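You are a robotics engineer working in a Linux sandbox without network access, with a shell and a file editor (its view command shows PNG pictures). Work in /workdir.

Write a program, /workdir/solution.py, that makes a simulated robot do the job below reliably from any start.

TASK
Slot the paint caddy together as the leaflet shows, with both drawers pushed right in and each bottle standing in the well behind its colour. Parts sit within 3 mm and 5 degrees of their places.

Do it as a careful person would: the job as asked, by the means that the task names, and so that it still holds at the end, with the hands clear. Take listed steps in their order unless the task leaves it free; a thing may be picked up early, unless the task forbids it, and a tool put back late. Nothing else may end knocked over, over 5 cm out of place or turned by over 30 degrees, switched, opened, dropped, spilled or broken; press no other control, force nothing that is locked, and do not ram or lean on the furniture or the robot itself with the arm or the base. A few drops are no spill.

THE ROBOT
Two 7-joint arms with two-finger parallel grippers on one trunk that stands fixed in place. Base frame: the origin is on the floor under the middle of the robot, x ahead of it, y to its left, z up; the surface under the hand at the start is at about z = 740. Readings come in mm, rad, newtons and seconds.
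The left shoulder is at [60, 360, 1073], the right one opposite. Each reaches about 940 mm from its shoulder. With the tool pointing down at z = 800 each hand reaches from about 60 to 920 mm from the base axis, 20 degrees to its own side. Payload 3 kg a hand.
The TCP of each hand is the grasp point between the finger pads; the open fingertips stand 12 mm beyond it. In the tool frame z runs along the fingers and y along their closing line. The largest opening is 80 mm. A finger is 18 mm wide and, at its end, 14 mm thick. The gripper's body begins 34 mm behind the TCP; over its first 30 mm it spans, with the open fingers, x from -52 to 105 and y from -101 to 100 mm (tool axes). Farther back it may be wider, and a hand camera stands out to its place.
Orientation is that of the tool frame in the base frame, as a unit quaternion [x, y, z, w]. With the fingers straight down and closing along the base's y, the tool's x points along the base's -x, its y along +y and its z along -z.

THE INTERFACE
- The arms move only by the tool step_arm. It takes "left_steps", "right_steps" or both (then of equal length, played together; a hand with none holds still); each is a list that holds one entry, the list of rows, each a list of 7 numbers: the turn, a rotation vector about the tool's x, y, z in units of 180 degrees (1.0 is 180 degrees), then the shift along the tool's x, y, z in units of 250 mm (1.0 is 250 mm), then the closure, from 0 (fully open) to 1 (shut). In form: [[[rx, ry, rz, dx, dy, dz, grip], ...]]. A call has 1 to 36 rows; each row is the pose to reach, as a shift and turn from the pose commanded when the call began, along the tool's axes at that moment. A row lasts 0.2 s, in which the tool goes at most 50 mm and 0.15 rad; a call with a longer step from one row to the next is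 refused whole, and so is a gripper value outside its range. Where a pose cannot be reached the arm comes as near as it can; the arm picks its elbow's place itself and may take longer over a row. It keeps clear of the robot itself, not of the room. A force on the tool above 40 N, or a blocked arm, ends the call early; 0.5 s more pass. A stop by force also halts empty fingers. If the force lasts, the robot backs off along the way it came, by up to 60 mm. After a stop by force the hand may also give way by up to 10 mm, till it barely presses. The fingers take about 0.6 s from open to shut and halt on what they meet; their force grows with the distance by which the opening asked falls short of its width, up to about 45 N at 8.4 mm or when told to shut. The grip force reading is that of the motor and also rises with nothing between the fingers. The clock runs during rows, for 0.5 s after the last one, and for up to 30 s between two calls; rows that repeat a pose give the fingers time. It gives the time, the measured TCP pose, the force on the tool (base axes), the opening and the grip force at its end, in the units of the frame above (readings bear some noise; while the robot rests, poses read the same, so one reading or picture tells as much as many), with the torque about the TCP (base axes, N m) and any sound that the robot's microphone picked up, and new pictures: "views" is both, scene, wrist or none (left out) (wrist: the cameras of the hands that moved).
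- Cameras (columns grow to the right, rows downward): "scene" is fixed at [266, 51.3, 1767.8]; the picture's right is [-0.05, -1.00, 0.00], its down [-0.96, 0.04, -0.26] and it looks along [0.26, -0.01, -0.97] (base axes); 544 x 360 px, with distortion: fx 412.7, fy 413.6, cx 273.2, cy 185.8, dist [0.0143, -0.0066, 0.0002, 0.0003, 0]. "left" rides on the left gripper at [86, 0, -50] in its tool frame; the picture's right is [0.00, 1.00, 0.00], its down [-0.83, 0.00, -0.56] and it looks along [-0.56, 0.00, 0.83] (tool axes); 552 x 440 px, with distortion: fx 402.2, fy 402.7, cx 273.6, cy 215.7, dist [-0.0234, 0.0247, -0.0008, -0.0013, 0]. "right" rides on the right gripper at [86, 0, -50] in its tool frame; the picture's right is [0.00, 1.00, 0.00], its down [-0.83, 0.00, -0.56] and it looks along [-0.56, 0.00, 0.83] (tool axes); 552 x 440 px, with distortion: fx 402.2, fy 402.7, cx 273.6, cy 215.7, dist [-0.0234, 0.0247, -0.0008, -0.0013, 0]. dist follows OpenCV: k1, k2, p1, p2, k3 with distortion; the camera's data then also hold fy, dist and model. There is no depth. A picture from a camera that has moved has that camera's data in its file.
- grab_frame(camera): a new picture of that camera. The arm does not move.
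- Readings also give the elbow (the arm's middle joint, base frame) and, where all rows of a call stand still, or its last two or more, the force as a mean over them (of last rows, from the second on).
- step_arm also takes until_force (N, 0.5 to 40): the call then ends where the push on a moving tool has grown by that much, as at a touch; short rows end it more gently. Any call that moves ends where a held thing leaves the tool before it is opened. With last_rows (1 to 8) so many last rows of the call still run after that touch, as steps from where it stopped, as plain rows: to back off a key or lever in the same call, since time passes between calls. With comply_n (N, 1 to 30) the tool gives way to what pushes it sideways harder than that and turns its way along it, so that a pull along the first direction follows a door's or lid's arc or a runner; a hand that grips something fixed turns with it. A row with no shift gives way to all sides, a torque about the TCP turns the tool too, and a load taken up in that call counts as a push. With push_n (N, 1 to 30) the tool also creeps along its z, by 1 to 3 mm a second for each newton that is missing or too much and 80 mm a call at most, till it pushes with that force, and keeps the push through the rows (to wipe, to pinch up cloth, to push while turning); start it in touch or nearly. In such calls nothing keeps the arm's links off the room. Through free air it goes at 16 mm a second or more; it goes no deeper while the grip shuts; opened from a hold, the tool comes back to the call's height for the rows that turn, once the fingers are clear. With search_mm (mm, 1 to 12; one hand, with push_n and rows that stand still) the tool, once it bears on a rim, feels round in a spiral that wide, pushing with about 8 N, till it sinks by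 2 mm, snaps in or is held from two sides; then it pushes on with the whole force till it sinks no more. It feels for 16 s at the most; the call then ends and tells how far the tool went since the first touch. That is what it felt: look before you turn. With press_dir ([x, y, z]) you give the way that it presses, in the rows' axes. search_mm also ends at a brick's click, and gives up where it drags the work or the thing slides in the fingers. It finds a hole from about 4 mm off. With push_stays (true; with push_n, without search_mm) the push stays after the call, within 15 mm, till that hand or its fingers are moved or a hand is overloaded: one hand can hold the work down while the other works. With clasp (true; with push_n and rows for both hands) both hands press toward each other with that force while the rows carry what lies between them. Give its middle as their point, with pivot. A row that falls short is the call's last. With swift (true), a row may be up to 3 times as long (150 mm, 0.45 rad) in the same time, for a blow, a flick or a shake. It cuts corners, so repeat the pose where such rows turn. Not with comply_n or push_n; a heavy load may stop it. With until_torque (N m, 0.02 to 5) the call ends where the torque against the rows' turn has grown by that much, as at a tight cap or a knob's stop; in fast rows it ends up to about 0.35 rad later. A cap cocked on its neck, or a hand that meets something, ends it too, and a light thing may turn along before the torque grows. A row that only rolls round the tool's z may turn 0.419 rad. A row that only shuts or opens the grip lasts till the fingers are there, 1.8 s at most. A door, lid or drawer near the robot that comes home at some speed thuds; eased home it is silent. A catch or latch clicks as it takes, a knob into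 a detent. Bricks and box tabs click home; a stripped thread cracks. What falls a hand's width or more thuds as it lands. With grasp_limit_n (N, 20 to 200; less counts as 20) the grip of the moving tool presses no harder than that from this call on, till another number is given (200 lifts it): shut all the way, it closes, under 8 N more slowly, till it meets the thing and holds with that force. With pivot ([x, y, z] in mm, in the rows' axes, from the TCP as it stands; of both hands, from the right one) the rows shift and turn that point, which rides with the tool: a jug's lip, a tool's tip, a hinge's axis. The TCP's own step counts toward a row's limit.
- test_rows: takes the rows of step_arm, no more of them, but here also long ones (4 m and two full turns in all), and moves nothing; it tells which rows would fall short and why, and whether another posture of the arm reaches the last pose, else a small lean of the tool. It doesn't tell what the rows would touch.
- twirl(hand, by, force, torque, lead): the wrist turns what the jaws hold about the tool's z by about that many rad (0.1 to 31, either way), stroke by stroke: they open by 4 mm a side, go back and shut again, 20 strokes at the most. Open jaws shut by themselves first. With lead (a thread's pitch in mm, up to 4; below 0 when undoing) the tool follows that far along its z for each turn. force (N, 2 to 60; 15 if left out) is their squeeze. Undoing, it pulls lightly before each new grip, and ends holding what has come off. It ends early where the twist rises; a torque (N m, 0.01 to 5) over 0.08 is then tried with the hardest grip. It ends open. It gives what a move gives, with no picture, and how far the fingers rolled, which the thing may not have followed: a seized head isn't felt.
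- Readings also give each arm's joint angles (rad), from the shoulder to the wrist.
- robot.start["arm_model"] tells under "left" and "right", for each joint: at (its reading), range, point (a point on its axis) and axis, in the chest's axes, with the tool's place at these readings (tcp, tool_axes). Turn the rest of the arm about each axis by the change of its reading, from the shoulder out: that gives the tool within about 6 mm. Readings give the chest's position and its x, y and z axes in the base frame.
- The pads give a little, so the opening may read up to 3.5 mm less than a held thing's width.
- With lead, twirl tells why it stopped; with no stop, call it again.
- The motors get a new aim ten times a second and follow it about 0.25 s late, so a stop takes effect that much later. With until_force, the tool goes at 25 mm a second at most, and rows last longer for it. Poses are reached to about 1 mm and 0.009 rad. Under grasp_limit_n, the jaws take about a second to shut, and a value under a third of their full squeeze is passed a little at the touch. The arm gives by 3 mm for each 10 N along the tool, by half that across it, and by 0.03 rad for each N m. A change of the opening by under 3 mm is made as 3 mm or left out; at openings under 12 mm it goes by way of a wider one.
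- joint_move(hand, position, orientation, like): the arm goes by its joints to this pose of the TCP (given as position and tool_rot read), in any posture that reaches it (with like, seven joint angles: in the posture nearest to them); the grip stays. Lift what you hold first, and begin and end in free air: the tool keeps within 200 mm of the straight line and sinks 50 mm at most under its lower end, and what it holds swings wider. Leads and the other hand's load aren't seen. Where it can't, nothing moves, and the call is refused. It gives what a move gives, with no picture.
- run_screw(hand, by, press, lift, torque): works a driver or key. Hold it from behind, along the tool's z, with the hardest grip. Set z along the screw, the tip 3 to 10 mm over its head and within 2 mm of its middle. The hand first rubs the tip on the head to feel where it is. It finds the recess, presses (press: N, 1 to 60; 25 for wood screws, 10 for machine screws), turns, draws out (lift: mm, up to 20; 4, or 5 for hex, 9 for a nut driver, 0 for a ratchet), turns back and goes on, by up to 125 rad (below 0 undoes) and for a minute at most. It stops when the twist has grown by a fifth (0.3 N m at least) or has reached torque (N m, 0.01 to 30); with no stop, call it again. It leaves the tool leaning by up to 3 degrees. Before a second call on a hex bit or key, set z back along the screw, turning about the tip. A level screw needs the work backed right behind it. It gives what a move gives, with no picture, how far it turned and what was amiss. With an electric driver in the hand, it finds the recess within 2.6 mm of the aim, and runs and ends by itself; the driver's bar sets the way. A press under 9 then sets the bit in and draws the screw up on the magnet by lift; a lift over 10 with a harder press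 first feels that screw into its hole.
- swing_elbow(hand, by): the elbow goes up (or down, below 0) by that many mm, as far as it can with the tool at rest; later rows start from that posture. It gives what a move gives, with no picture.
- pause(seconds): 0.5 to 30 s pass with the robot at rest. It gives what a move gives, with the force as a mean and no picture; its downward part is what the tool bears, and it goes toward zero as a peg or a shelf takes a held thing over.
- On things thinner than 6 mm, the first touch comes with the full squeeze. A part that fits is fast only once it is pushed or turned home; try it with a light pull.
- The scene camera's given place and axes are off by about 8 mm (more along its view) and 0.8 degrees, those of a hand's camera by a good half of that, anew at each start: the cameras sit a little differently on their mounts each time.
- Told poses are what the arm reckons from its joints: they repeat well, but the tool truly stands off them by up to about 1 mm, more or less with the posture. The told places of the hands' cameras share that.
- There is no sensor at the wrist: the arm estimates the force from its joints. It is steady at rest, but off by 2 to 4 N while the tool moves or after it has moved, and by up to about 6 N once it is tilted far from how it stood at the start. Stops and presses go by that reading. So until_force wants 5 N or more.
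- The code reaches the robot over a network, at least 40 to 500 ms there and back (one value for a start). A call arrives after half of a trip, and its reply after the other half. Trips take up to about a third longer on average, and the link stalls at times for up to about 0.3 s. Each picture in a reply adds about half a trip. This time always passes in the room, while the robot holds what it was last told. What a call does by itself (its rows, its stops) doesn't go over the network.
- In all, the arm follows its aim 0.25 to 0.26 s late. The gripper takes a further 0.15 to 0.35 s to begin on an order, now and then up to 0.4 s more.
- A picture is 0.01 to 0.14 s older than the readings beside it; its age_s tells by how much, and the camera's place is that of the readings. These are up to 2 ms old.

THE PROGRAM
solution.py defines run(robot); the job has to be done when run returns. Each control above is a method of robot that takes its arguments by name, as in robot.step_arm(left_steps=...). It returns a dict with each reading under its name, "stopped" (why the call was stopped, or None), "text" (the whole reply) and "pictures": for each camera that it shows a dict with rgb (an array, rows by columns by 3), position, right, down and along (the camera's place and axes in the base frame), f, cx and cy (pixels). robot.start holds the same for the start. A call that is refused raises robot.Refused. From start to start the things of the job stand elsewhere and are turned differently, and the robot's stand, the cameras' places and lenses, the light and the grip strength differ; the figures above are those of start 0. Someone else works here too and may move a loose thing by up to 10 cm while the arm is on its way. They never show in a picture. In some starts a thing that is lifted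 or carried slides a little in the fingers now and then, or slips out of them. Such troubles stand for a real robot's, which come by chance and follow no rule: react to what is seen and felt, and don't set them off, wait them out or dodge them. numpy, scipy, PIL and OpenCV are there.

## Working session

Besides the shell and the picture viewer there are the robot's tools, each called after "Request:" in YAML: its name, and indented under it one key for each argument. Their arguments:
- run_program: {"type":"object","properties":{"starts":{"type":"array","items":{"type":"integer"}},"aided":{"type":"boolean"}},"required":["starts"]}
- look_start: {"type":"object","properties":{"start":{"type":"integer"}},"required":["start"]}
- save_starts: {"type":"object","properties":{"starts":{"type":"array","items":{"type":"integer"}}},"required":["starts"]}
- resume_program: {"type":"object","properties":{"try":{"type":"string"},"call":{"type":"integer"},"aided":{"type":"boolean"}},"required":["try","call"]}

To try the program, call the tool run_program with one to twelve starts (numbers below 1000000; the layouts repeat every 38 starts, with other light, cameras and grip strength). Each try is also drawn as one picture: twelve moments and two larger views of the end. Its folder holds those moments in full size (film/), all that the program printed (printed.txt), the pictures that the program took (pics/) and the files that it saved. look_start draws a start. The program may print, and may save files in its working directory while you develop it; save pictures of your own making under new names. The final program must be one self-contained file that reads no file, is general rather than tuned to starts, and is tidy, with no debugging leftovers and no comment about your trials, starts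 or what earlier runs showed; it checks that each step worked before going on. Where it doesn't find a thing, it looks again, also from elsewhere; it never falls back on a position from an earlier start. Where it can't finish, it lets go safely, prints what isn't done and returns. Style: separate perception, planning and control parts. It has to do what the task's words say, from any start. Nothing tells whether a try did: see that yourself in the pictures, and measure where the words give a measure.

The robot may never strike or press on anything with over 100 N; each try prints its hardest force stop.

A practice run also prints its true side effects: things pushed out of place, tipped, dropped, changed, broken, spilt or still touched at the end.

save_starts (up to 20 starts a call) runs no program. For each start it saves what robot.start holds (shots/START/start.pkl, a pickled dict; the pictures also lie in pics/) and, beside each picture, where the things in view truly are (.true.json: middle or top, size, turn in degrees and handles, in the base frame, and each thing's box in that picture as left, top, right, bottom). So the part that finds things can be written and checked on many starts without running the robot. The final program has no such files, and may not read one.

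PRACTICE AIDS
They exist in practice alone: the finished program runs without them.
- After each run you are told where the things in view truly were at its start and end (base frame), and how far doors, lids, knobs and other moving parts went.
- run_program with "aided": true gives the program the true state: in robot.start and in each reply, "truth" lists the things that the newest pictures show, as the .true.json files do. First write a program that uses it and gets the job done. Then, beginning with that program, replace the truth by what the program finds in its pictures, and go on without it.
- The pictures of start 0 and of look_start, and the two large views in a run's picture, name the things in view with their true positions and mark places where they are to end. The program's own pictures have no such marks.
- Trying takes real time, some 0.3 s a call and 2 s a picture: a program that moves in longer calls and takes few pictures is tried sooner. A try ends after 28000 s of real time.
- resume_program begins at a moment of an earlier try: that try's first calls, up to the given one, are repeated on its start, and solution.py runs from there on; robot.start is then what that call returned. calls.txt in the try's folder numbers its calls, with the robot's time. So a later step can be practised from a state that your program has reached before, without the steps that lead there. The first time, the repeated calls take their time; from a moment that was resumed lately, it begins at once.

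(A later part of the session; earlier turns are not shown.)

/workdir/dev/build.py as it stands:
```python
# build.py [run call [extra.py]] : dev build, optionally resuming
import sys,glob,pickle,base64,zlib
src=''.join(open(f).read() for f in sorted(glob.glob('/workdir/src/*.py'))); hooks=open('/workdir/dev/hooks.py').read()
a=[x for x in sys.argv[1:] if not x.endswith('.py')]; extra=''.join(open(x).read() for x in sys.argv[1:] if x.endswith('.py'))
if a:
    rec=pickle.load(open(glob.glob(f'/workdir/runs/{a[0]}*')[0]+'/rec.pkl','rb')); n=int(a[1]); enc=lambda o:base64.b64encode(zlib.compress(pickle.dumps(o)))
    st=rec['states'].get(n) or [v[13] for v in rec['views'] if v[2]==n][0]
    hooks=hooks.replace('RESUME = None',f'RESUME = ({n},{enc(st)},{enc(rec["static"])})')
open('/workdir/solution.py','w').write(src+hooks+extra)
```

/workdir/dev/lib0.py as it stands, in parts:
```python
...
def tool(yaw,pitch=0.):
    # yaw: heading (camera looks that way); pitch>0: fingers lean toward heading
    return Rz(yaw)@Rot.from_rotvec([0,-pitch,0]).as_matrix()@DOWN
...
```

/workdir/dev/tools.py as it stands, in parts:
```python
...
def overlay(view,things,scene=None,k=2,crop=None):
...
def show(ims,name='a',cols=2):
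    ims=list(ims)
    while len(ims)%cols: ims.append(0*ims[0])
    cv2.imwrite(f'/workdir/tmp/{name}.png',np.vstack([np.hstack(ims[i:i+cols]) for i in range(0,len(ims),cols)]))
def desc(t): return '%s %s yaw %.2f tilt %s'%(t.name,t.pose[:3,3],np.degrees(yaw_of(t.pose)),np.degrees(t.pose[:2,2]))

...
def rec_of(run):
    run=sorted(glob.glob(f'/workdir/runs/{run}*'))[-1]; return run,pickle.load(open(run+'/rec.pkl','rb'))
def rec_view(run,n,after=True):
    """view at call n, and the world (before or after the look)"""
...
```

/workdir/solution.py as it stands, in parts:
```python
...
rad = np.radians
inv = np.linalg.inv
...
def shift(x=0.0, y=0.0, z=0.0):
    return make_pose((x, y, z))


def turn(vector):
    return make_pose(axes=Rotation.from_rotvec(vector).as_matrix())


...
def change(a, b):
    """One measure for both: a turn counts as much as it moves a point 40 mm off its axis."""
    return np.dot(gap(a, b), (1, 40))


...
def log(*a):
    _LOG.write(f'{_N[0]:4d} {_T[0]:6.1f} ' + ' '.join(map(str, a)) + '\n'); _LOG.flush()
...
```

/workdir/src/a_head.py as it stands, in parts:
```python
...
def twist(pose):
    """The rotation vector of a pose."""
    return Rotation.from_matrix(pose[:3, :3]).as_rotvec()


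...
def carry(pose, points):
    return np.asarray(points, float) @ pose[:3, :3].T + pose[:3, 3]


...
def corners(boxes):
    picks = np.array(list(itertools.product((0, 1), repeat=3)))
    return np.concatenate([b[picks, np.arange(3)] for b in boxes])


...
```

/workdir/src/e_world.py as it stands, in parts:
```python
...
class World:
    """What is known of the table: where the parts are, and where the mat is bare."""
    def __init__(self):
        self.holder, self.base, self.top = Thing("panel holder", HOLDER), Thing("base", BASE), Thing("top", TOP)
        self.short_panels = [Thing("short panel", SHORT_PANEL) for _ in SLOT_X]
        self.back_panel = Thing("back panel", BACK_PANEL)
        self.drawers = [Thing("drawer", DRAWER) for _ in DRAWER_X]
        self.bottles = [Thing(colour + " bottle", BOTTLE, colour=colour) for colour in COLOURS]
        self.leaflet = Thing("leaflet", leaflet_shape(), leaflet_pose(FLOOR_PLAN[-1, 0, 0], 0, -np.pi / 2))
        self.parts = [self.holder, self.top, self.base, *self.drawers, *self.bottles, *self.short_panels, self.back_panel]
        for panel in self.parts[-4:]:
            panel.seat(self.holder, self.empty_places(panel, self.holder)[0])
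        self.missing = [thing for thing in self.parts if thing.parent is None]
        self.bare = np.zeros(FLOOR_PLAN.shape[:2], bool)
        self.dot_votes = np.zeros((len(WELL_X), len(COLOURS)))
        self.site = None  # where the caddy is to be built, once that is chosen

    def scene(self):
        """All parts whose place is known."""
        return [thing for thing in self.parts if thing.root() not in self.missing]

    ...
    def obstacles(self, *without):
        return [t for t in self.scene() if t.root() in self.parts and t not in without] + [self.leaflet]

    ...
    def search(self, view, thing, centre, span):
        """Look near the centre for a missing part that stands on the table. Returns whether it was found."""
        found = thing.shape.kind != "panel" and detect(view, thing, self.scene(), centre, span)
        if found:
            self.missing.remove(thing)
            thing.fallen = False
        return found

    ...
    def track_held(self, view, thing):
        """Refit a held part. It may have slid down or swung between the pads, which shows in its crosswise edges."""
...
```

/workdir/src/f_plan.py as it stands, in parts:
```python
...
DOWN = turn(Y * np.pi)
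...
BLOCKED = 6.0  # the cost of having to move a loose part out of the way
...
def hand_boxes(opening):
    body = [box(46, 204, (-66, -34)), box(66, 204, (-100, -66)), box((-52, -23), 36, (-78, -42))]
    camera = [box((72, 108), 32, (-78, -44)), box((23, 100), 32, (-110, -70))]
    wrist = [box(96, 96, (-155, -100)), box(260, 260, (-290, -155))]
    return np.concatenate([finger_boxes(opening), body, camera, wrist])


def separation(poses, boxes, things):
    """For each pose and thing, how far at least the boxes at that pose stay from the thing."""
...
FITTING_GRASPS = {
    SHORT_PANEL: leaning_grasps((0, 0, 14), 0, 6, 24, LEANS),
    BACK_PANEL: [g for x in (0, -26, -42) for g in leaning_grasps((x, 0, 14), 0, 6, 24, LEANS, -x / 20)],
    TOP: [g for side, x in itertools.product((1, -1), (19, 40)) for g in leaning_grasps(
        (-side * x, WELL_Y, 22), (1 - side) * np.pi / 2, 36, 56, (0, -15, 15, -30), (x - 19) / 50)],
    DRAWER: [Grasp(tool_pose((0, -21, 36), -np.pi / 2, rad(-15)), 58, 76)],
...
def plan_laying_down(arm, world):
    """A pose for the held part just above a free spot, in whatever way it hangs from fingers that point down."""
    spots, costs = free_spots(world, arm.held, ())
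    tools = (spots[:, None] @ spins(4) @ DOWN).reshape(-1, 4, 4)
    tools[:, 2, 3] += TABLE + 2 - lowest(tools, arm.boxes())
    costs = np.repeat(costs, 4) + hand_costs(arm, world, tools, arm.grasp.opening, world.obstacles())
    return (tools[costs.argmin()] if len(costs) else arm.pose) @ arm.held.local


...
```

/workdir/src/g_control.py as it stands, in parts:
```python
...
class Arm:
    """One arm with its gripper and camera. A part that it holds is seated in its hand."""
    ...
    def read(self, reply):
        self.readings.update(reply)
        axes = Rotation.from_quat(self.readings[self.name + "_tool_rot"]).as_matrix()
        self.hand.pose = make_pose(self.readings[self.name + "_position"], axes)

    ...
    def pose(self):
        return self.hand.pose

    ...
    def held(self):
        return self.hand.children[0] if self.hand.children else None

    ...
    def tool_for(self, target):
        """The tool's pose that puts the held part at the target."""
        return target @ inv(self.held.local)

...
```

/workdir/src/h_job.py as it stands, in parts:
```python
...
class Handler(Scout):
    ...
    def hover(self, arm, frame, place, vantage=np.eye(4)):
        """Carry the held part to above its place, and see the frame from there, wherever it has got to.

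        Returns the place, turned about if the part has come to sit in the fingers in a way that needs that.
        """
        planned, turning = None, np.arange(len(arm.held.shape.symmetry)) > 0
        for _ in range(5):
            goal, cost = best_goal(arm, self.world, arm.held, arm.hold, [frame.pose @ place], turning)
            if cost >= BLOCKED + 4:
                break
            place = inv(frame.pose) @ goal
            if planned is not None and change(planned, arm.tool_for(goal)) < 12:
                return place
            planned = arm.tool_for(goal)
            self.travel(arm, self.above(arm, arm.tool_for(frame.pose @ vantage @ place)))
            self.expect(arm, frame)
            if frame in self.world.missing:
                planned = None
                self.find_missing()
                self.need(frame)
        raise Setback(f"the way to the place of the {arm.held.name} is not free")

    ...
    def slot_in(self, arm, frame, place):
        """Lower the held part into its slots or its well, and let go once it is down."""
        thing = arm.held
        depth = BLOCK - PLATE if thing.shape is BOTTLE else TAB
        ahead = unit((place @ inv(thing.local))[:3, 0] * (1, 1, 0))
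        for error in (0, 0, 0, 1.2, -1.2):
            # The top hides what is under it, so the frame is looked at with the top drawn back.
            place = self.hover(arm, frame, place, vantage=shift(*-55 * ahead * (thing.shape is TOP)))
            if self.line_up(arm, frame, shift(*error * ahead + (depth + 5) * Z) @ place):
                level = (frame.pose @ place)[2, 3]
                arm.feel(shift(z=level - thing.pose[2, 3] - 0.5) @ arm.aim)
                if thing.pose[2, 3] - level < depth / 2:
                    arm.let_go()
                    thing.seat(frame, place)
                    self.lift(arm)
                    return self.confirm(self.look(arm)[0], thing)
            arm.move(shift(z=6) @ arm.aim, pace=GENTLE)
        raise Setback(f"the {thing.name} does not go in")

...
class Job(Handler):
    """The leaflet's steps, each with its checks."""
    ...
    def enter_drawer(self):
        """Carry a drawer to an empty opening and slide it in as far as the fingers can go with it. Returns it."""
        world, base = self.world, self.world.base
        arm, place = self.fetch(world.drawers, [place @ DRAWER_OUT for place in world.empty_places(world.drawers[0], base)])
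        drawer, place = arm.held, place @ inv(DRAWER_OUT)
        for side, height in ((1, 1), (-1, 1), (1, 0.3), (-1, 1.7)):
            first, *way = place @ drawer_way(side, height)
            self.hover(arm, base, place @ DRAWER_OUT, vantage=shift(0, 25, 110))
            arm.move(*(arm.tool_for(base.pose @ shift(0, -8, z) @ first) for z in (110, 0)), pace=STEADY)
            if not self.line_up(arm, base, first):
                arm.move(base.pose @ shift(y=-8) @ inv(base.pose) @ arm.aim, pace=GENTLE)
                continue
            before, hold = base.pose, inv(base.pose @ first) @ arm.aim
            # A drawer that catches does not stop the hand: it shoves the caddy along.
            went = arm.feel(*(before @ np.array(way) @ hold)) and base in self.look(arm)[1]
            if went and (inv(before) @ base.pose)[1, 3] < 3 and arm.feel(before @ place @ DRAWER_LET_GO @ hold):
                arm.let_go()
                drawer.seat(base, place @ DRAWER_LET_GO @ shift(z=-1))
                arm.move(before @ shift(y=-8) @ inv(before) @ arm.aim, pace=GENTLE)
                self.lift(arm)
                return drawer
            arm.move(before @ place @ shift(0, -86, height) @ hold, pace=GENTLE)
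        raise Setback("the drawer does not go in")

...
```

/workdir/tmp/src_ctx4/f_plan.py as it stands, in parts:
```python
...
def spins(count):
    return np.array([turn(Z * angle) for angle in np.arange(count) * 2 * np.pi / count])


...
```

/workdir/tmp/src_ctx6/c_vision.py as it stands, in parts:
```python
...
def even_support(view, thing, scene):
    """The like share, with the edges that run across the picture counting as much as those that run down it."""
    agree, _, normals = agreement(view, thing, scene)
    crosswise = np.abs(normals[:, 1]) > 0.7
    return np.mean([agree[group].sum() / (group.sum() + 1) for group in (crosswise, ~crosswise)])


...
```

```bash
cd /workdir && python - <<'E'
def sub(f, old, new, n=1):
    s = open(f).read(); assert s.count(old) == n, (f, old, s.count(old)); open(f, 'w').write(s.replace(old, new))
G, H, F, W = 'src/g_control.py', 'src/h_job.py', 'src/f_plan.py', 'src/e_world.py'
sub(H, '(0, 0, 0, 1.2, -1.2)', '(0, 0, 1.2, -1.2, 0)')
sub(H, '''            if cost >= BLOCKED + 4:
                break
            place = inv(frame.pose) @ goal
            if planned is not None and change(planned, arm.tool_for(goal)) < 12:
                return place
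            planned = arm.tool_for(goal)
''', '''            place, tool = inv(frame.pose) @ goal, arm.tool_for(goal)
            if np.isinf(cost) or separation(tool[None], hand_boxes(arm.grasp.opening), self.world.obstacles()).min() < 0:
                break
            if planned is not None and change(planned, tool) < 12:
                return place
            planned = tool
''')
sub(F, '''    tools = (spots[:, None] @ spins(4) @ DOWN).reshape(-1, 4, 4)
''', '''    tools = (spots[:, None] @ spins(4) @ DOWN @ shift(*-arm.held.local[:3, 3])).reshape(-1, 4, 4)
''')
E
cat > tmp/inj.py <<'E'

INJECT = {'top': (24, 0, False), 'drawer': (20, 2, True), 'back panel': (0, 9, True)}
_gr0, _tk0, _th0, _lu0 = Job.grip, Arm.take, World.track_held, Job.line_up
_INJ = {'on': None, 'blind': False}
def _gr(s, arm, thing, grasp):
    if thing.name in INJECT and any(grasp is g for g in FITTING_GRASPS[thing.shape]) and thing.parent is not s.world.base and sys._getframe(3).f_code.co_name == 'fetch':
        ang, drop, late = INJECT.pop(thing.name); tool = thing.pose @ grasp.pose
        lever = np.cross(Z, (thing.pose - tool)[:3, 3]) @ tool[:3, 1]
        log('INJECT', thing.name, ang, drop, late, lever); _INJ.update(on=thing, blind=late)
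        return _gr0(s, arm, thing, replace(grasp, pose=shift(z=drop) @ grasp.pose @ turn(-Y * np.sign(lever) * rad(ang))))
    return _gr0(s, arm, thing, grasp)
def _tk(a, thing, grasp):
    _tk0(a, thing, grasp)
    if _INJ['on'] is thing: thing.local = inv(grasp.pose); _INJ['on'] = None
def _th(w, view, thing):
    if not _INJ['blind']: _th0(w, view, thing)
def _lu(s, *a):
    _INJ['blind'] = False; return _lu0(s, *a)
Job.grip, Arm.take, World.track_held, Job.line_up = _gr, _tk, _th, _lu
E
python dev/build.py && python -c "
import ast;ast.parse(open('/workdir/solution.py').read())" && python dev/e15.py 022_start19 2; python dev/e15.py 022_start17 2
```

```text
022_start19 45 n>line_up>look short panel s 11 [-2.1  0.3  4. ] 0.2s
022_start19 75 er>expect>look short panel s 7 [-1.  -1.5  3.2] 0.2s
022_start19 149 er_drawer>look drawer s 11 [ 0.2 -0.9 10.6] 0.5s
022_start19 198 er_drawer>look drawer s 10 [ 0.2 -0.4  9.7] 0.5s
panels 3 median [0.51 0.56 1.78 3.22] p90 [0.78 1.31 2.04 3.84] max [0.8 1.5 2.1 4. ]
panelb 1 median [0.57 0.2  0.71 0.42] p90 [0.57 0.2  0.71 0.42] max [0.6 0.2 0.7 0.4]
top 1 median [0.84 0.2  0.84 0.21] p90 [0.84 0.2  0.84 0.21] max [0.8 0.2 0.8 0.2]
drawer 4 median [0.76 0.31 0.74 4.99] p90 [ 1.02  0.36  1.01 10.32] max [ 1.1  0.4  1.1 10.6]
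bottle 3 median [0.76 0.43 0.71 0.39] p90 [1.08 0.45 1.02 0.49] max [1.2 0.5 1.1 0.5]
022_start17 167 er_drawer>look drawer s 11 [-0.1 -0.2 10.4] 0.6s
022_start17 216 er_drawer>look drawer s 10 [-0.5  0.2  9.1] 0.6s
panels 3 median [0.76 0.37 0.96 0.46] p90 [1.15 0.43 1.12 0.56] max [1.3 0.4 1.2 0.6]
panelb 1 median [0.59 0.19 0.73 1.  ] p90 [0.59 0.19 0.73 1.  ] max [0.6 0.2 0.7 1. ]
top 1 median [0.84 0.67 0.85 0.68] p90 [0.84 0.67 0.85 0.68] max [0.8 0.7 0.8 0.7]
drawer 4 median [0.21 0.64 0.24 4.84] p90 [ 0.52  0.99  0.47 10.02] max [ 0.6  1.1  0.6 10.4]
bottle 3 median [0.32 0.7  0.31 0.67] p90 [0.49 1.1  0.46 1.13] max [0.5 1.2 0.5 1.2]
```

Request:
run_program:
  starts: [18,20,22,24]
  aided: true

```text
start 18: the program ran to its end; ended at 560 s after 283 calls; force stops 0; side effects: none; picture: runs/026_start18/film.png
truly, at the start (base frame, mm): slotted caddy base middle [622.0, -44.0, 748.0], turned -3.0 degrees; short upright panel middle [605.0, 221.0, 778.0], turned -99.0 degrees; short upright panel middle [647.0, 214.0, 778.0], turned -99.0 degrees; short upright panel middle [688.0, 207.0, 778.0], turned -99.0 degrees; long back panel middle [730.0, 201.0, 778.0], turned -99.0 degrees; caddy top middle [770.0, -317.0, 751.0], turned 2.0 degrees; small caddy drawer middle [605.0, -175.0, 761.0], turned 11.0 degrees; small caddy drawer middle [591.0, -270.0, 761.0], turned -70.0 degrees; sealed red wash middle [801.0, -73.0, 779.0], turned -77.0 degrees; sealed green wash middle [816.0, 54.0, 779.0], turned 13.0 degrees; sealed blue wash middle [743.0, -93.0, 779.0], turned -95.0 degrees; panel holder middle [667.0, 211.0, 748.0], turned -99.0 degrees; pink mould half middle [630.0, 460.0, 749.0], turned -97.0 degrees; clamp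 bar middle [730.0, 425.0, 745.0], turned -87.0 degrees; sealed casting stone tub middle [1000.0, 305.0, 813.0], turned -98.0 degrees; figurine middle [615.0, -655.0, 753.0], turned -75.0 degrees
truly, at the end (base frame, mm): slotted caddy base middle [623.0, -23.0, 748.0], turned -103.0 degrees; short upright panel middle [635.0, 42.0, 778.0], turned -13.0 degrees; short upright panel middle [604.0, -86.0, 778.0], turned -13.0 degrees; long back panel middle [656.0, -30.0, 778.0], turned -103.0 degrees; caddy top middle [624.0, -23.0, 812.0], turned -103.0 degrees; sealed red wash middle [629.0, 16.0, 848.0], turned 162.0 degrees; sealed green wash middle [620.0, -22.0, 848.0], turned -70.0 degrees; sealed blue wash middle [612.0, -60.0, 848.0], turned 52.0 degrees; model barrel middle [525.0, -665.0, 752.0], turned -90.0 degrees; pink mould half middle [630.0, 460.0, 749.0], turned -97.0 degrees; figurine middle [615.0, -655.0, 753.0], turned -75.0 degrees
The caddy is put together.

start 20: the program ran to its end; ended at 537 s after 307 calls; force stops 0; side effects: none; picture: runs/026_start20/film.png
truly, at the start (base frame, mm): slotted caddy base middle [716.0, -43.0, 748.0], turned 83.0 degrees; short upright panel middle [618.0, 132.0, 778.0], turned -91.0 degrees; short upright panel middle [660.0, 131.0, 778.0], turned -91.0 degrees; short upright panel middle [702.0, 130.0, 778.0], turned -91.0 degrees; long back panel middle [744.0, 129.0, 778.0], turned -91.0 degrees; caddy top middle [778.0, -334.0, 751.0], turned 80.0 degrees; small caddy drawer middle [507.0, -169.0, 761.0], turned -158.0 degrees; small caddy drawer middle [707.0, -183.0, 761.0], turned -102.0 degrees; sealed red wash middle [567.0, -58.0, 779.0], turned 33.0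 degrees; sealed green wash middle [818.0, 229.0, 779.0], turned 14.0 degrees; sealed blue wash middle [521.0, 8.0, 779.0], turned -33.0 degrees; panel holder middle [681.0, 131.0, 748.0], turned -91.0 degrees; pink mould half middle [630.0, 460.0, 749.0], turned -97.0 degrees; clamp bar middle [730.0, 425.0, 745.0], turned -87.0 degrees
truly, at the end (base frame, mm): slotted caddy base middle [724.0, -60.0, 748.0], turned -90.0 degrees; short upright panel middle [721.0, -60.0, 778.0], turned -180.0 degrees; short upright panel middle [720.0, 6.0, 778.0], turned 0.0 degrees; short upright panel middle [721.0, -126.0, 778.0], turned 1.0 degrees; long back panel middle [758.0, -60.0, 778.0], turned -90.0 degrees; caddy top middle [725.0, -60.0, 812.0], turned -90.0 degrees; small caddy drawer middle [721.0, -27.0, 777.0], turned -90.0 degrees; small caddy drawer middle [721.0, -93.0, 777.0], turned -90.0 degrees; sealed red wash middle [721.0, -22.0, 849.0], turned 124.0 degrees; sealed green wash middle [721.0, -60.0, 849.0], turned -63.0 degrees; sealed blue wash middle [722.0, -98.0, 849.0], turned -78.0 degrees; model barrel middle [525.0, -665.0, 752.0], turned -90.0 degrees; pink mould half middle [630.0, 460.0, 749.0], turned -97.0 degrees; figurine middle [615.0, -655.0, 753.0], turned -75.0 degrees
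The caddy is put together.

start 22: the program ran to its end; ended at 505 s after 306 calls; force stops 0; side effects: none; picture: runs/026_start22/film.png
truly, at the start (base frame, mm): slotted caddy base middle [753.0, -116.0, 748.0], turned -157.0 degrees; short upright panel middle [686.0, 111.0, 778.0], turned -74.0 degrees; short upright panel middle [727.0, 122.0, 778.0], turned -74.0 degrees; short upright panel middle [767.0, 133.0, 778.0], turned -74.0 degrees; long back panel middle [808.0, 145.0, 778.0], turned -74.0 degrees; caddy top middle [791.0, -335.0, 751.0], turned -100.0 degrees; small caddy drawer middle [669.0, -251.0, 761.0], turned -82.0 degrees; small caddy drawer middle [539.0, -326.0, 761.0], turned -95.0 degrees; sealed red wash middle [456.0, -178.0, 779.0], turned 147.0 degrees; sealed green wash middle [585.0, 2.0, 779.0], turned -49.0 degrees; sealed blue wash middle [856.0, -219.0, 779.0], turned -170.0 degrees; panel holder middle [747.0, 128.0, 748.0], turned -74.0 degrees; clamp bar middle [730.0, 375.0, 745.0], turned -87.0 degrees; pink mould half middle [630.0, 410.0, 749.0], turned -97.0 degrees; sealed casting stone tub middle [1000.0, 255.0, 813.0], turned -98.0 degrees; paint caddy leaflet middle [979.0, -80.0, 873.0], turned -90.0 degrees
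truly, at the end (base frame, mm): slotted caddy base middle [663.0, -82.0, 748.0], turned -121.0 degrees; short upright panel middle [694.0, -24.0, 778.0], turned -31.0 degrees; short upright panel middle [626.0, -136.0, 778.0], turned -31.0 degrees; long back panel middle [692.0, -99.0, 778.0], turned -121.0 degrees; caddy top middle [664.0, -82.0, 811.0], turned -121.0 degrees; sealed red wash middle [680.0, -47.0, 848.0], turned -167.0 degrees; sealed green wash middle [661.0, -80.0, 848.0], turned -177.0 degrees; sealed blue wash middle [641.0, -113.0, 848.0], turned 143.0 degrees; pink mould half middle [630.0, 410.0, 749.0], turned -97.0 degrees; model barrel middle [525.0, -715.0, 752.0], turned -90.0 degrees; mould clamp base middle [675.0, 590.0, 774.0], turned -90.0 degrees
The caddy is put together.

start 24: the program ran to its end; ended at 481 s after 272 calls; force stops 0; side effects: none; picture: runs/026_start24/film.png
truly, at the start (base frame, mm): slotted caddy base middle [542.0, -57.0, 748.0], turned -17.0 degrees; short upright panel middle [566.0, 101.0, 778.0], turned -53.0 degrees; short upright panel middle [600.0, 126.0, 778.0], turned -53.0 degrees; short upright panel middle [633.0, 152.0, 778.0], turned -53.0 degrees; long back panel middle [667.0, 177.0, 778.0], turned -53.0 degrees; caddy top middle [760.0, -162.0, 751.0], turned -85.0 degrees; small caddy drawer middle [575.0, -199.0, 761.0], turned -95.0 degrees; small caddy drawer middle [584.0, -294.0, 761.0], turned 41.0 degrees; sealed red wash middle [725.0, -287.0, 779.0], turned 152.0 degrees; sealed green wash middle [794.0, 65.0, 779.0], turned -5.0 degrees; sealed blue wash middle [704.0, -32.0, 779.0], turned 140.0 degrees; panel holder middle [617.0, 139.0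, 748.0], turned -53.0 degrees; pink mould half middle [630.0, 410.0, 749.0], turned -97.0 degrees; clamp bar middle [730.0, 375.0, 745.0], turned -87.0 degrees; paint caddy leaflet middle [953.0, -59.0, 873.0], turned -90.0 degrees
truly, at the end (base frame, mm): slotted caddy base middle [524.0, -39.0, 748.0], turned -75.0 degrees; short upright panel middle [504.0, 24.0, 778.0], turned 15.0 degrees; long back panel middle [557.0, -31.0, 778.0], turned -75.0 degrees; caddy top middle [525.0, -39.0, 811.0], turned -76.0 degrees; sealed red wash middle [512.0, -2.0, 848.0], turned -102.0 degrees; sealed green wash middle [522.0, -41.0, 848.0], turned -66.0 degrees; sealed blue wash middle [531.0, -77.0, 848.0], turned 94.0 degrees; pink mould half middle [630.0, 410.0, 749.0], turned -97.0 degrees; model barrel middle [525.0, -715.0, 752.0], turned -90.0 degrees
The caddy is put together.
```

```bash
cd /workdir && cat > dev/st.py <<'E'
# short status of runs: setbacks, posture, retries, confirm failures, held changes
import sys,glob,re,os
import numpy as np
for path in sorted(glob.glob(f'/workdir/runs/{sys.argv[1]}*'),key=lambda p:(p.split('_')[0],int(p.split('start')[-1]))):
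    L=open(path+'/log.txt').read().splitlines(); J=np.array([eval(l.split(' J ')[1]) for l in L if ' J [' in l])
    n=lambda p:sum(bool(re.search(p,l)) for l in L)
    print(os.path.basename(path),'J1 %.1f J3 %.1f'%(abs(J[:,0]).max(),abs(J[:,2]).max()),'swing',n('swing_elbow'),'jm',n('joint_move'),'picks',n('PICK'),'hover',n('LOOK.*hover'),'lineup',n('LOOK.*line_up'),'feel',n('slot_in>feel'),'dr',n('enter_drawer>feel'),'conf F/N',n('CONFIRM.* False'),n('CONFIRM.* None'),'reach',n('TEXT.*row [0-9]+:'),'front',[round(float(l.split()[-1]),1) if 'None' not in l else None for l in L if 'FRONT' in l][-2:])
    for l in L:
        m=re.search(r'HELD (.*) d=\[(.*)\] r=\[(.*)\] sup',l)
        big=m and (np.abs(np.array(m[2].split(),float)).max()>2.5 or np.abs(np.array(m[3].split(),float)).max()>3)
        if 'SETBACK' in l or 'INJECT' in l or 'Error' in l or 'SPACE' in l: print('   ',re.sub(' +',' ',l)[:170])
        elif big: print('   ',l[:11],re.sub(' +',' ',l[l.index('HELD'):])[:150])
E
python dev/st.py 026; python dev/e11.py 026
```

```text
026_start18 J1 1.1 J3 0.6 swing 9 jm 3 picks 11 hover 10 lineup 11 feel 8 dr 4 conf F/N 0 0 reach 0 front [-37.1, -37.2]
     157  299.9 HELD drawer d=[-17.9 0.03 -5.94] r=[ 0. -1.11 -0.09] sup=[ 0.96 56. ] cpu0.6
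026_start20 J1 1.1 J3 0.7 swing 12 jm 2 picks 12 hover 10 lineup 10 feel 8 dr 4 conf F/N 0 0 reach 0 front [-37.2, -37.1]
      77  132.6 HELD drawer d=[ 0.29 -0.24 6.73] r=[0.04 0.49 0.14] sup=[ 1. 69.] cpu0.4
026_start22 J1 0.7 J3 0.6 swing 8 jm 2 picks 12 hover 10 lineup 13 feel 8 dr 4 conf F/N 0 0 reach 0 front [-37.0, -37.1]
026_start24 J1 0.6 J3 0.6 swing 7 jm 2 picks 11 hover 10 lineup 10 feel 8 dr 4 conf F/N 0 0 reach 0 front [-37.4, -37.5]
start18 157  awer>enter_drawer>look drawer err [-17.2  -0.2  -6.1] tilt 0.8 1 moved 1.0 lean 15.0
start20 163  t_in>hover>expect>look top err [-0.8  0.3 -0.4] tilt 2.9 3 moved 0 lean 15.0
start22 113  t>slot_in>line_up>look short panel err [ 0.8  0.4 -2. ] tilt 0.3 1 moved 1.0 lean 1.0
start22 129  t>slot_in>line_up>look back panel err [ 0.9  0.2 -2.7] tilt 0.4 1 moved 1.1 lean 1.0
```

```bash
cd /workdir && sed -i 's/and base in self.look(arm)\[1\]/and base in world.observe(arm.look())/' src/h_job.py && grep -n "world.observe(arm" src/h_job.py && python dev/build.py tmp/inj.py
```

```text
498:            went = arm.feel(*(before @ np.array(way) @ hold)) and base in world.observe(arm.look())
```

Request:
run_program:
  starts: [25,26,27]
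  aided: true

```text
start 25: the program ran to its end; ended at 534 s after 309 calls; force stops 0; side effects: none; picture: runs/027_start25/film.png
truly, at the start (base frame, mm): slotted caddy base middle [659.0, 57.0, 748.0], turned -19.0 degrees; short upright panel middle [630.0, 214.0, 778.0], turned -79.0 degrees; short upright panel middle [671.0, 222.0, 778.0], turned -79.0 degrees; short upright panel middle [713.0, 230.0, 778.0], turned -79.0 degrees; long back panel middle [754.0, 239.0, 778.0], turned -79.0 degrees; caddy top middle [749.0, -196.0, 751.0], turned 161.0 degrees; small caddy drawer middle [567.0, -114.0, 761.0], turned 158.0 degrees; small caddy drawer middle [716.0, -345.0, 761.0], turned -126.0 degrees; sealed red wash middle [784.0, -60.0, 779.0], turned -94.0 degrees; sealed green wash middle [847.0, 137.0, 779.0], turned -127.0 degrees; sealed blue wash middle [557.0, 167.0, 779.0], turned -127.0 degrees; pink mould half middle [630.0, 460.0, 749.0], turned -97.0 degrees; panel holder middle [692.0, 226.0, 748.0], turned -79.0 degrees; clamp bar middle [730.0, 425.0, 745.0], turned -87.0 degrees; mould clamp base middle [675.0, 640.0, 774.0], turned -90.0 degrees
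truly, at the end (base frame, mm): slotted caddy base middle [488.0, 76.0, 748.0], turned -48.0 degrees; short upright panel middle [486.0, 74.0, 778.0], turned -138.0 degrees; short upright panel middle [530.0, 25.0, 778.0], turned 43.0 degrees; short upright panel middle [441.0, 122.0, 778.0], turned 42.0 degrees; long back panel middle [513.0, 99.0, 778.0], turned -48.0 degrees; caddy top middle [489.0, 77.0, 811.0], turned -48.0 degrees; small caddy drawer middle [464.0, 98.0, 777.0], turned -48.0 degrees; small caddy drawer middle [508.0, 50.0, 777.0], turned -47.0 degrees; sealed red wash middle [459.0, 102.0, 848.0], turned -156.0 degrees; sealed green wash middle [486.0, 74.0, 848.0], turned -163.0 degrees; sealed blue wash middle [512.0, 45.0, 848.0], turned -24.0 degrees; model barrel middle [525.0, -665.0, 752.0], turned -90.0 degrees; pink mould half middle [630.0, 460.0, 749.0], turned -97.0 degrees; figurine middle [615.0, -655.0, 753.0], turned -75.0 degrees
top: the base is not to be seen
The caddy is put together.

start 26: the program ran to its end; ended at 489 s after 300 calls; force stops 0; side effects: none; picture: runs/027_start26/film.png
truly, at the start (base frame, mm): slotted caddy base middle [656.0, 112.0, 748.0], turned -76.0 degrees; short upright panel middle [536.0, 305.0, 778.0], turned -93.0 degrees; short upright panel middle [578.0, 303.0, 778.0], turned -93.0 degrees; short upright panel middle [619.0, 301.0, 778.0], turned -93.0 degrees; long back panel middle [661.0, 299.0, 778.0], turned -93.0 degrees; caddy top middle [734.0, -150.0, 751.0], turned -95.0 degrees; small caddy drawer middle [514.0, -28.0, 761.0], turned -93.0 degrees; small caddy drawer middle [605.0, -206.0, 761.0], turned 119.0 degrees; sealed red wash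 middle [443.0, 57.0, 779.0], turned 71.0 degrees; sealed green wash middle [764.0, 141.0, 779.0], turned -165.0 degrees; sealed blue wash middle [534.0, 62.0, 779.0], turned -173.0 degrees; panel holder middle [598.0, 302.0, 748.0], turned -93.0 degrees; pink mould half middle [580.0, 560.0, 749.0], turned -97.0 degrees; clamp bar middle [680.0, 525.0, 745.0], turned -87.0 degrees
truly, at the end (base frame, mm): slotted caddy base middle [684.0, 62.0, 748.0], turned -76.0 degrees; short upright panel middle [680.0, 61.0, 778.0], turned 14.0 degrees; short upright panel middle [664.0, 124.0, 778.0], turned 15.0 degrees; short upright panel middle [696.0, -3.0, 778.0], turned 14.0 degrees; long back panel middle [716.0, 70.0, 778.0], turned -76.0 degrees; caddy top middle [684.0, 62.0, 812.0], turned -76.0 degrees; small caddy drawer middle [689.0, 29.0, 777.0], turned -76.0 degrees; small caddy drawer middle [672.0, 93.0, 777.0], turned -76.0 degrees; sealed red wash middle [671.0, 97.0, 848.0], turned -7.0 degrees; sealed green wash middle [680.0, 61.0, 848.0], turned 117.0 degrees; sealed blue wash middle [691.0, 23.0, 848.0], turned 107.0 degrees; model barrel middle [475.0, -565.0, 752.0], turned -90.0 degrees; figurine middle [565.0, -555.0, 753.0], turned -75.0 degrees; brown box left front ear middle [464.0, -664.0, 741.0], turned to -0.0 degrees (shut 90.0, open 0.0); brown box left side middle [551.0, -664.0, 741.0], turned to -0.0 degrees (shut 90.0, open 0.0); model altar middle [655.0, -560.0, 750.0], turned -99.0 degrees
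truly, parts that move: brown box left front ear turns from 90 (shut) to 0 (open) degrees: -0 at the start, -0 to -0 on the way, -0 at the end; brown box left side turns from 90 (shut) to 0 (open) degrees: -0 at the start, -0 to -0 on the way, -0 at the end; brown box inner wall turns from 90 (shut) to 0 (open) degrees: -0 at the start, -0 to -0 on the way, -0 at the end; brown box wall top turns from 90 (shut) to 0 (open) degrees: -0 at the start, -0 to -0 on the way, -0 at the end; brown box front wall turns from 90 (shut) to 0 (open) degrees: -0 at the start, -0 to -0 on the way, -0 at the end; brown box left back ear turns from 90 (shut) to 0 (open) degrees: 0 at the start, 0 to 0 on the way, 0 at the end
top: the way to the place of the top is not free
first drawer: something is in the way of the drawer
The caddy is put together.

start 27: the program ran to its end; ended at 564 s after 285 calls; force stops 0; side effects: none; picture: runs/027_start27/film.png
truly, at the start (base frame, mm): slotted caddy base middle [514.0, 60.0, 748.0], turned 180.0 degrees; short upright panel middle [554.0, 266.0, 778.0], turned -100.0 degrees; short upright panel middle [595.0, 259.0, 778.0], turned -100.0 degrees; short upright panel middle [637.0, 251.0, 778.0], turned -100.0 degrees; long back panel middle [678.0, 244.0, 778.0], turned -100.0 degrees; caddy top middle [724.0, -234.0, 751.0], turned 75.0 degrees; small caddy drawer middle [708.0, 25.0, 761.0], turned -121.0 degrees; small caddy drawer middle [577.0, -150.0, 761.0], turned -106.0 degrees; sealed red wash middle [652.0, 96.0, 779.0], turned -84.0 degrees; sealed green wash middle [784.0, 181.0, 779.0], turned 36.0 degrees; sealed blue wash middle [475.0, 209.0, 779.0], turned 58.0 degrees; panel holder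 middle [616.0, 255.0, 748.0], turned -100.0 degrees; pink mould half middle [580.0, 560.0, 749.0], turned -97.0 degrees; clamp bar middle [680.0, 525.0, 745.0], turned -87.0 degrees
truly, at the end (base frame, mm): slotted caddy base middle [503.0, 19.0, 748.0], turned -106.0 degrees; short upright panel middle [500.0, 20.0, 778.0], turned -16.0 degrees; short upright panel middle [518.0, 83.0, 778.0], turned -16.0 degrees; short upright panel middle [481.0, -43.0, 778.0], turned -16.0 degrees; long back panel middle [535.0, 10.0, 778.0], turned -106.0 degrees; caddy top middle [504.0, 19.0, 812.0], turned -106.0 degrees; small caddy drawer middle [491.0, -11.0, 777.0], turned -106.0 degrees; small caddy drawer middle [509.0, 51.0, 777.0], turned -106.0 degrees; sealed red wash middle [511.0, 56.0, 848.0], turned 140.0 degrees; sealed green wash middle [500.0, 20.0, 848.0], turned -65.0 degrees; sealed blue wash middle [490.0, -17.0, 848.0], turned -92.0 degrees; model barrel middle [475.0, -565.0, 752.0], turned -90.0 degrees; figurine middle [565.0, -555.0, 753.0], turned -75.0 degrees; pink mould half middle [580.0, 560.0, 749.0], turned -97.0 degrees; brown box left front ear middle [464.0, -665.0, 741.0], turned to -0.0 degrees (shut 90.0, open 0.0); brown box left side middle [551.0, -664.0, 741.0], turned to -0.0 degrees (shut 90.0, open 0.0)
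truly, parts that move: brown box left front ear turns from 90 (shut) to 0 (open) degrees: -0 at the start, -0 to -0 on the way, -0 at the end; brown box left side turns from 90 (shut) to 0 (open) degrees: -0 at the start, -0 to -0 on the way, -0 at the end
The caddy is put together.
```

```bash
cd /workdir && python dev/st.py 027; python dev/e11.py 027
```

```text
027_start25 J1 1.5 J3 0.8 swing 5 jm 2 picks 11 hover 15 lineup 13 feel 8 dr 4 conf F/N 0 0 reach 0 front [-36.9, -36.8]
     97 163.9 INJECT back panel 0 9 True 26.000194607856937
     109  182.5 HELD back panel d=[-0.11 0.18 8.64] r=[ 0.27 -0.46 -0.14] sup=[ 0.96 72. ] cpu1.1
     113 187.8 INJECT top 24 0 False 18.99999999999998
     125  213.1 HELD top d=[12.3 -0.01 7.03] r=[-0.04 24.62 0.12] sup=[ 0.99 165. ] missing ['base'] cpu1.4
     132 232.6 SPACE base MISSING [499.96 80.43 740. ] tilt 0.0
     132 232.6 SPACE base MISSING [499.96 80.43 740. ] tilt 0.0
     132 232.6 SETBACK fit_part>slot_in>hover>need the base is not to be seen
     164 292.6 INJECT drawer 20 2 True -20.99999999999998
     184  325.0 HELD drawer d=[-16.23 0.14 2.92] r=[ 0.14 -20.11 -0.02] sup=[ 1. 98.] cpu0.7
027_start26 J1 1.1 J3 0.7 swing 11 jm 3 picks 13 hover 11 lineup 11 feel 8 dr 4 conf F/N 0 0 reach 0 front [-37.5, -37.2]
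     116 188.0 INJECT back panel 0 9 True 25.999999999999993
     129  206.9 HELD back panel d=[-0.54 -0. 9.85] r=[-0.29 0.5 0.06] sup=[ 0.9 72. ] cpu0.8
     133 211.4 INJECT top 24 0 False 19.00448528084165
     146  235.7 HELD top d=[12.45 -0.18 6.03] r=[-0.12 24.14 0.11] sup=[ 0.96 153. ] cpu1.2
     146 235.7 SETBACK attempt>fit_part>slot_in>hover the way to the place of the top is not free
     171 275.8 INJECT drawer 20 2 True -21.000000000000046
     174 281.1 SETBACK enter_drawer>fetch>pick>grip something is in the way of the drawer
027_start27 J1 0.8 J3 1.0 swing 9 jm 2 picks 11 hover 12 lineup 11 feel 8 dr 4 conf F/N 0 0 reach 0 front [-37.2, -37.0]
     98 197.6 INJECT back panel 0 9 True 25.999999999999986
     110  219.3 HELD back panel d=[0.5 0.04 8.22] r=[-0.14 -0.2 -0.05] sup=[ 0.97 72. ] cpu0.8
     114 225.3 INJECT top 24 0 False 18.999999999999996
     128  258.9 HELD top d=[ 7.79 0.16 10.67] r=[ 0.06 23.67 0.02] sup=[ 0.89 220. ] cpu1.2
     137 272.8 INJECT drawer 20 2 True -20.999999999999982
     151  299.4 HELD drawer d=[-15.5 -0.02 3. ] r=[ 0.08 -19.38 -0.22] sup=[ 1. 96.] cpu0.7
start25 107  t_in>hover>expect>look back panel err [ 0.9  0.3 -8.9] tilt 0.3 0 moved 0 lean 0.0
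start25 125  t_in>hover>expect>look top err [ 0.3 -0.6 -0.9] tilt 24.8 25 moved 0 lean 0.0
start25 128  _round>view_point>look top err [ 0.5 -0.3 -1. ] tilt 39.6 39 moved 0.5 lean 15.0
start25 130  _round>view_point>look top err [-0.3  0.5 -0.7] tilt 39.3 39 moved 1.3 lean 15.0
start25 132  _round>view_point>look top err [ 0.4  0.4 -0.1] tilt 39.6 40 moved 1.5 lean 15.0
start25 176  awer>hover>expect>look drawer err [ 9.6  0.1 -6.1] tilt 0.3 20 moved 0 lean 15.0
start25 184  er_drawer>line_up>look drawer err [0.6 0.6 0.4] tilt 20.0 20 moved 0.8 lean 15.0
start26 126  t_in>hover>expect>look back panel err [ 0.1 -0.2 -8.5] tilt 0.3 1 moved 0 lean 0.0
start26 146  t_in>hover>expect>look top err [-0.3 -0.5 -0.6] tilt 24.1 24 moved 0 lean nan
start26 164  t_in>hover>expect>look top err [-2.3  0.1  0.7] tilt 0.1 0 moved 0 lean 0.0
start27 108  t_in>hover>expect>look back panel err [-1.   0.2 -8.2] tilt 0.4 0 moved 0 lean 0.0
start27 128  t_in>hover>expect>look top err [-0.9 -0.1 -0.6] tilt 23.5 24 moved 0 lean 30.0
start27 148  awer>hover>expect>look drawer err [ 9.5  0.4 -6.4] tilt 0.4 20 moved 0 lean 15.0
start27 151  er_drawer>line_up>look drawer err [0.5 0.4 0. ] tilt 19.4 19 moved 0.5 lean 15.0/workdir/dev/e11.py:14: RuntimeWarning: invalid value encountered in arccos
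  if np.abs(e).max()>2 or abs(tilt-min(T['tilt'],180-T['tilt']))>2.5 or moved>2 or min(T['tilt'],180-T['tilt'])>2: print(run[4:],r[1][:4],r[1][-22:],t.name,'err',e.round(1),'tilt',tilt.round(1),T['tilt'],'moved',round(moved,1),'lean',np.degrees(np.arccos(-r[4][2,2])).round())
```

```bash
cd /workdir && cat > dev/e17.py <<'E'
# held tracking from the nominal hold on chosen views
exec(open('/workdir/dev/tools.py').read())
run=sys.argv[1]; rec=rec_of(run)[1]; truth=dict(rec['truth']); v0,w0=rec_view(run,int(sys.argv[2]),False); k=[k for k,t in enumerate(w0.parts) if t.parent is not None and t.parent.shape is None][0]; loc=w0.parts[k].local; ims=[]
for n in map(int,sys.argv[3:]):
    v,w=rec_view(run,n,False); t=w.parts[k]; t.local=loc; t0=time.time(); w.track_held(v,t); mid=(t.shape.corners.min(0)+t.shape.corners.max(0))/2
    key={'panel':t.name.split()[0],'bottle':t.colour,'drawer':'drawer','top':'caddy top'}[t.shape.kind]
    T=min([x for x in truth[n] if key in x['name']],key=lambda x:np.linalg.norm(np.array(x['centre'])-carry(t.pose,mid)))
    print(n,((carry(t.pose,mid)-T['centre'])@v.tool[:3,:3]).round(1),'tilt %.1f'%np.degrees(np.arccos(abs(t.pose[2,2]))),T['tilt'],'swing %.1f'%np.degrees(twist(t.local@inv(loc)))[1],'sup %.2f'%even_support(v,t,w.scene()),'%.1fs'%(time.time()-t0))
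    ims.append(overlay(v,[t],w.scene(),k=1).copy())
show(ims[:4])
E
python dev/e17.py 022_start22 128 128 131 136 147 138 141 144 150 152 154
```

```text
128 [ 0.   0.6 -2.1] tilt 0.8 0 swing -0.7 sup 0.79 0.5s
131 [ 2.2 -0.1  0.9] tilt 15.8 19 swing -16.4 sup 0.86 0.5s
136 [11.6 -0.3 38.4] tilt 60.3 12 swing 45.2 sup 0.77 0.5s
147 [10.4 -0.2 40.8] tilt 62.5 10 swing 45.9 sup 0.85 0.5s
138 [12.1  0.4 37.8] tilt 59.7 13 swing 45.3 sup 0.79 0.5s
141 [ 4.7 -0.5 35.3] tilt 54.0 12 swing 38.9 sup 0.85 0.5s
144 [ 5.7 -0.6 35.2] tilt 55.2 11 swing 39.0 sup 0.87 0.5s
150 [10.3 -0.  41.3] tilt 63.5 9 swing 45.9 sup 0.85 0.5s
152 [10.6 -0.4 41.5] tilt 62.6 10 swing 45.9 sup 0.85 0.5s
154 [10.8  0.6 39.7] tilt 61.3 11 swing 45.2 sup 0.83 0.5s
```

View /workdir/tmp/a.png

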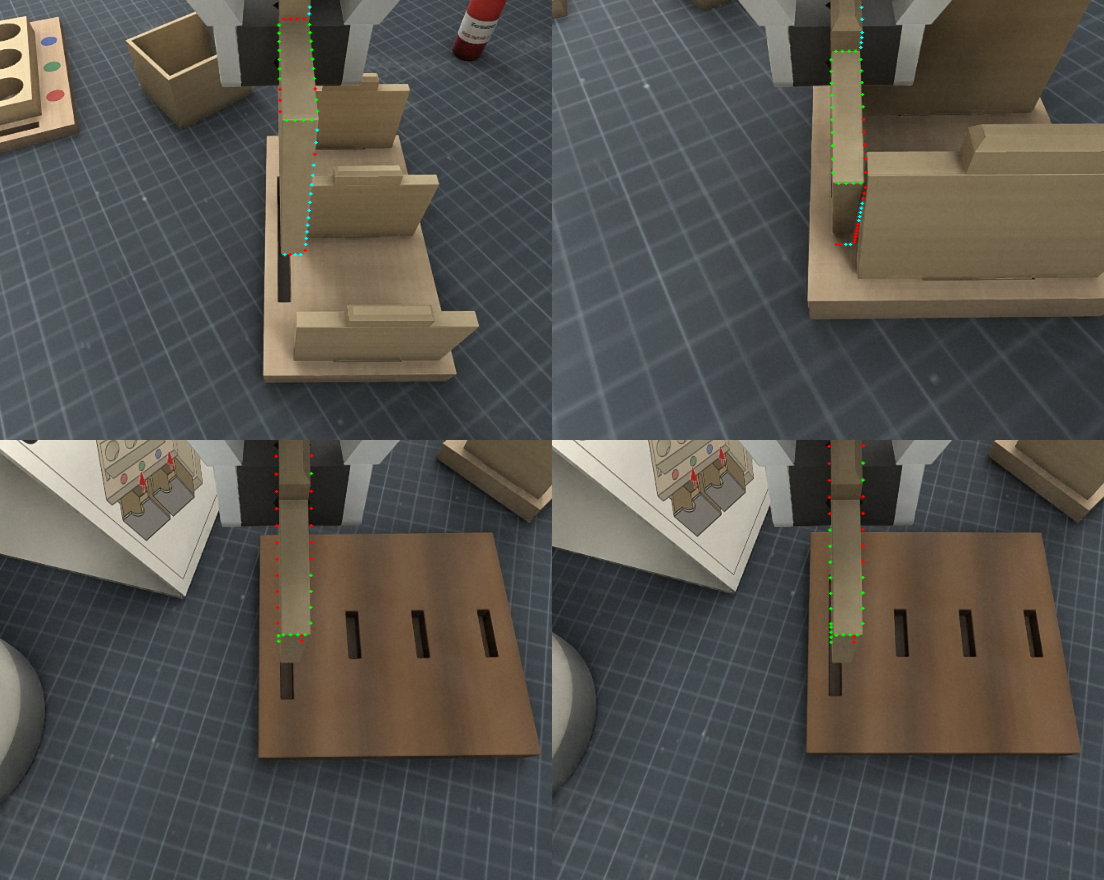

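```bash
cd /workdir && sed -n '/^ 127 /,/^ 133 /p' runs/022_start22/log.txt | cut -c1-170 | sed -E 's/ +/ /g'; python - <<'E'
exec(open('/workdir/dev/tools.py').read())
rec=rec_of('022_start22')[1]; truth=dict(rec['truth'])
for n in (128,129,130,131):
    if n in truth: print(n,[(x['name'][:10],x['centre'],x['yaw'],x['tilt']) for x in truth[n] if 'panel m' in x['name']+' m' or 'base' in x['name']])
v,w=rec_view('022_start22',128); print(desc(w.base),desc(w.back_panel)); print((inv(w.base.pose)@w.back_panel.pose)[:3,3])
E
```

```text
 127 209.4 l hover>travel>go>move 12 [700.0, -73.3, 887.9] F [0, 0, 1] w 5.7 
 128 209.4 l LOOK fit_part>slot_in>hover>expect top:1.7/0.3 base:0.3/0.1 drawer:0.5/0.2 red bottle:0.3/0.0 HELD back panel d=[ 0.59 0.11 -1.75] r=[ 0.2 -0.73 0.06] su
 129 212.6 l fit_part>slot_in>line_up>move 10 [700.0, -73.9, 803.8] F [0, 0, 5] w 5.7 
 130 213.6 l slot_in>line_up>settle>move 2 [699.8, -74.5, 803.2] F [0, 0, 5] w 5.6 
 131 213.6 l LOOK attempt>fit_part>slot_in>line_up base:0.6/0.3 HELD back panel d=[ 0.33 0.01 -6.24] r=[ 0.23 -14.15 -0.16] sup=[ 0.92 53. ] cpu0.3
 132 216.1 l fit_part>slot_in>line_up>move 7 [699.1, -78.7, 810.8] F [0, -1, 14] w 5.7 
 132 216.1 SETBACK fit_part>slot_in>line_up>move the left hand did not get where it was sent
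 132 216.1 ===== recover
 133 217.7 l attempt>recover>lift>move 5 [696.6, -79.7, 901.0] F [-1, 0, 1] w 5.7 
128 [('slotted ca', [658.0, -80.0, 748.0], -121.0, 0), ('short upri', [655.0, -77.0, 778.0], -30.0, 0), ('short upri', [689.0, -21.0, 778.0], -31.0, 0), ('short upri', [621.0, -134.0, 778.0], -31.0, 0), ('long back ', [686.0, -96.0, 875.0], -121.0, 0)]
129 [('slotted ca', [658.0, -80.0, 748.0], -121.0, 0), ('short upri', [655.0, -77.0, 778.0], -30.0, 0), ('short upri', [689.0, -21.0, 778.0], -31.0, 0), ('short upri', [620.0, -138.0, 779.0], -31.0, 9), ('long back ', [685.0, -99.0, 800.0], -121.0, 19)]
130 [('slotted ca', [658.0, -80.0, 748.0], -121.0, 0), ('short upri', [655.0, -77.0, 778.0], -30.0, 0), ('short upri', [689.0, -21.0, 778.0], -31.0, 0), ('short upri', [620.0, -138.0, 779.0], -31.0, 10), ('long back ', [685.0, -100.0, 800.0], -121.0, 19)]
131 [('slotted ca', [658.0, -80.0, 748.0], -121.0, 0), ('short upri', [655.0, -77.0, 778.0], -30.0, 0), ('short upri', [689.0, -21.0, 778.0], -31.0, 0), ('short upri', [620.0, -138.0, 779.0], -31.0, 10), ('long back ', [685.0, -100.0, 800.0], -121.0, 19)]
base [658.52 -79.97 740.23] yaw -120.91 tilt [ 0.03 -0.07] back panel [686.54 -96.26 877.08] yaw -120.73 tilt [0.47 0.59]
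[ -0.53  32.27 136.88]
```

```bash
cd /workdir && python - <<'E'
exec(open('/workdir/dev/tools.py').read())
rec=rec_of('022_start22')[1]; truth=dict(rec['truth'])
for n in (132,133,134,136,154,max(truth)):
    if n in truth: print(n,[(x['centre'],x['tilt']) for x in truth[n] if 'short' in x['name']])
# largest tilt of any seated short/back panel in all aided runs
import collections
for path in sorted(glob.glob('/workdir/runs/02[0-7]*')):
    run=os.path.basename(path); rec=pickle.load(open(path+'/rec.pkl','rb')); out=[]
    for n,T in rec['truth']:
        for x in T:
            if ('short' in x['name'] or 'back panel' in x['name']) and x['centre'][2]<781 and x['centre'][2]>770 and 1.5<min(x['tilt'],180-x['tilt']): out.append((n,x['name'][:5],x['tilt']))
    if out: print(run,len(out),out[:3],out[-2:])
E
```

```text
132 [([655.0, -77.0, 778.0], 0), ([689.0, -21.0, 778.0], 0), ([619.0, -141.0, 779.0], 15)]
133 [([655.0, -77.0, 778.0], 0), ([689.0, -21.0, 778.0], 0), ([621.0, -134.0, 778.0], 0)]
134 [([655.0, -77.0, 778.0], 0), ([689.0, -21.0, 778.0], 0), ([621.0, -134.0, 778.0], 0)]
136 [([655.0, -77.0, 778.0], 0), ([689.0, -21.0, 778.0], 0), ([621.0, -134.0, 778.0], 0)]
154 [([655.0, -77.0, 778.0], 0), ([689.0, -21.0, 778.0], 0), ([621.0, -134.0, 778.0], 0)]
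160 [([655.0, -77.0, 778.0], 0), ([689.0, -21.0, 778.0], 0), ([621.0, -134.0, 778.0], 0)]
020_start4 11 [(89, 'short', 2), (95, 'short', 2), (104, 'short', 3)] [(361, 'short', 21), (362, 'short', 21)]
022_start22 4 [(129, 'short', 9), (130, 'short', 10), (131, 'short', 10)] [(131, 'short', 10), (132, 'short', 15)]
```

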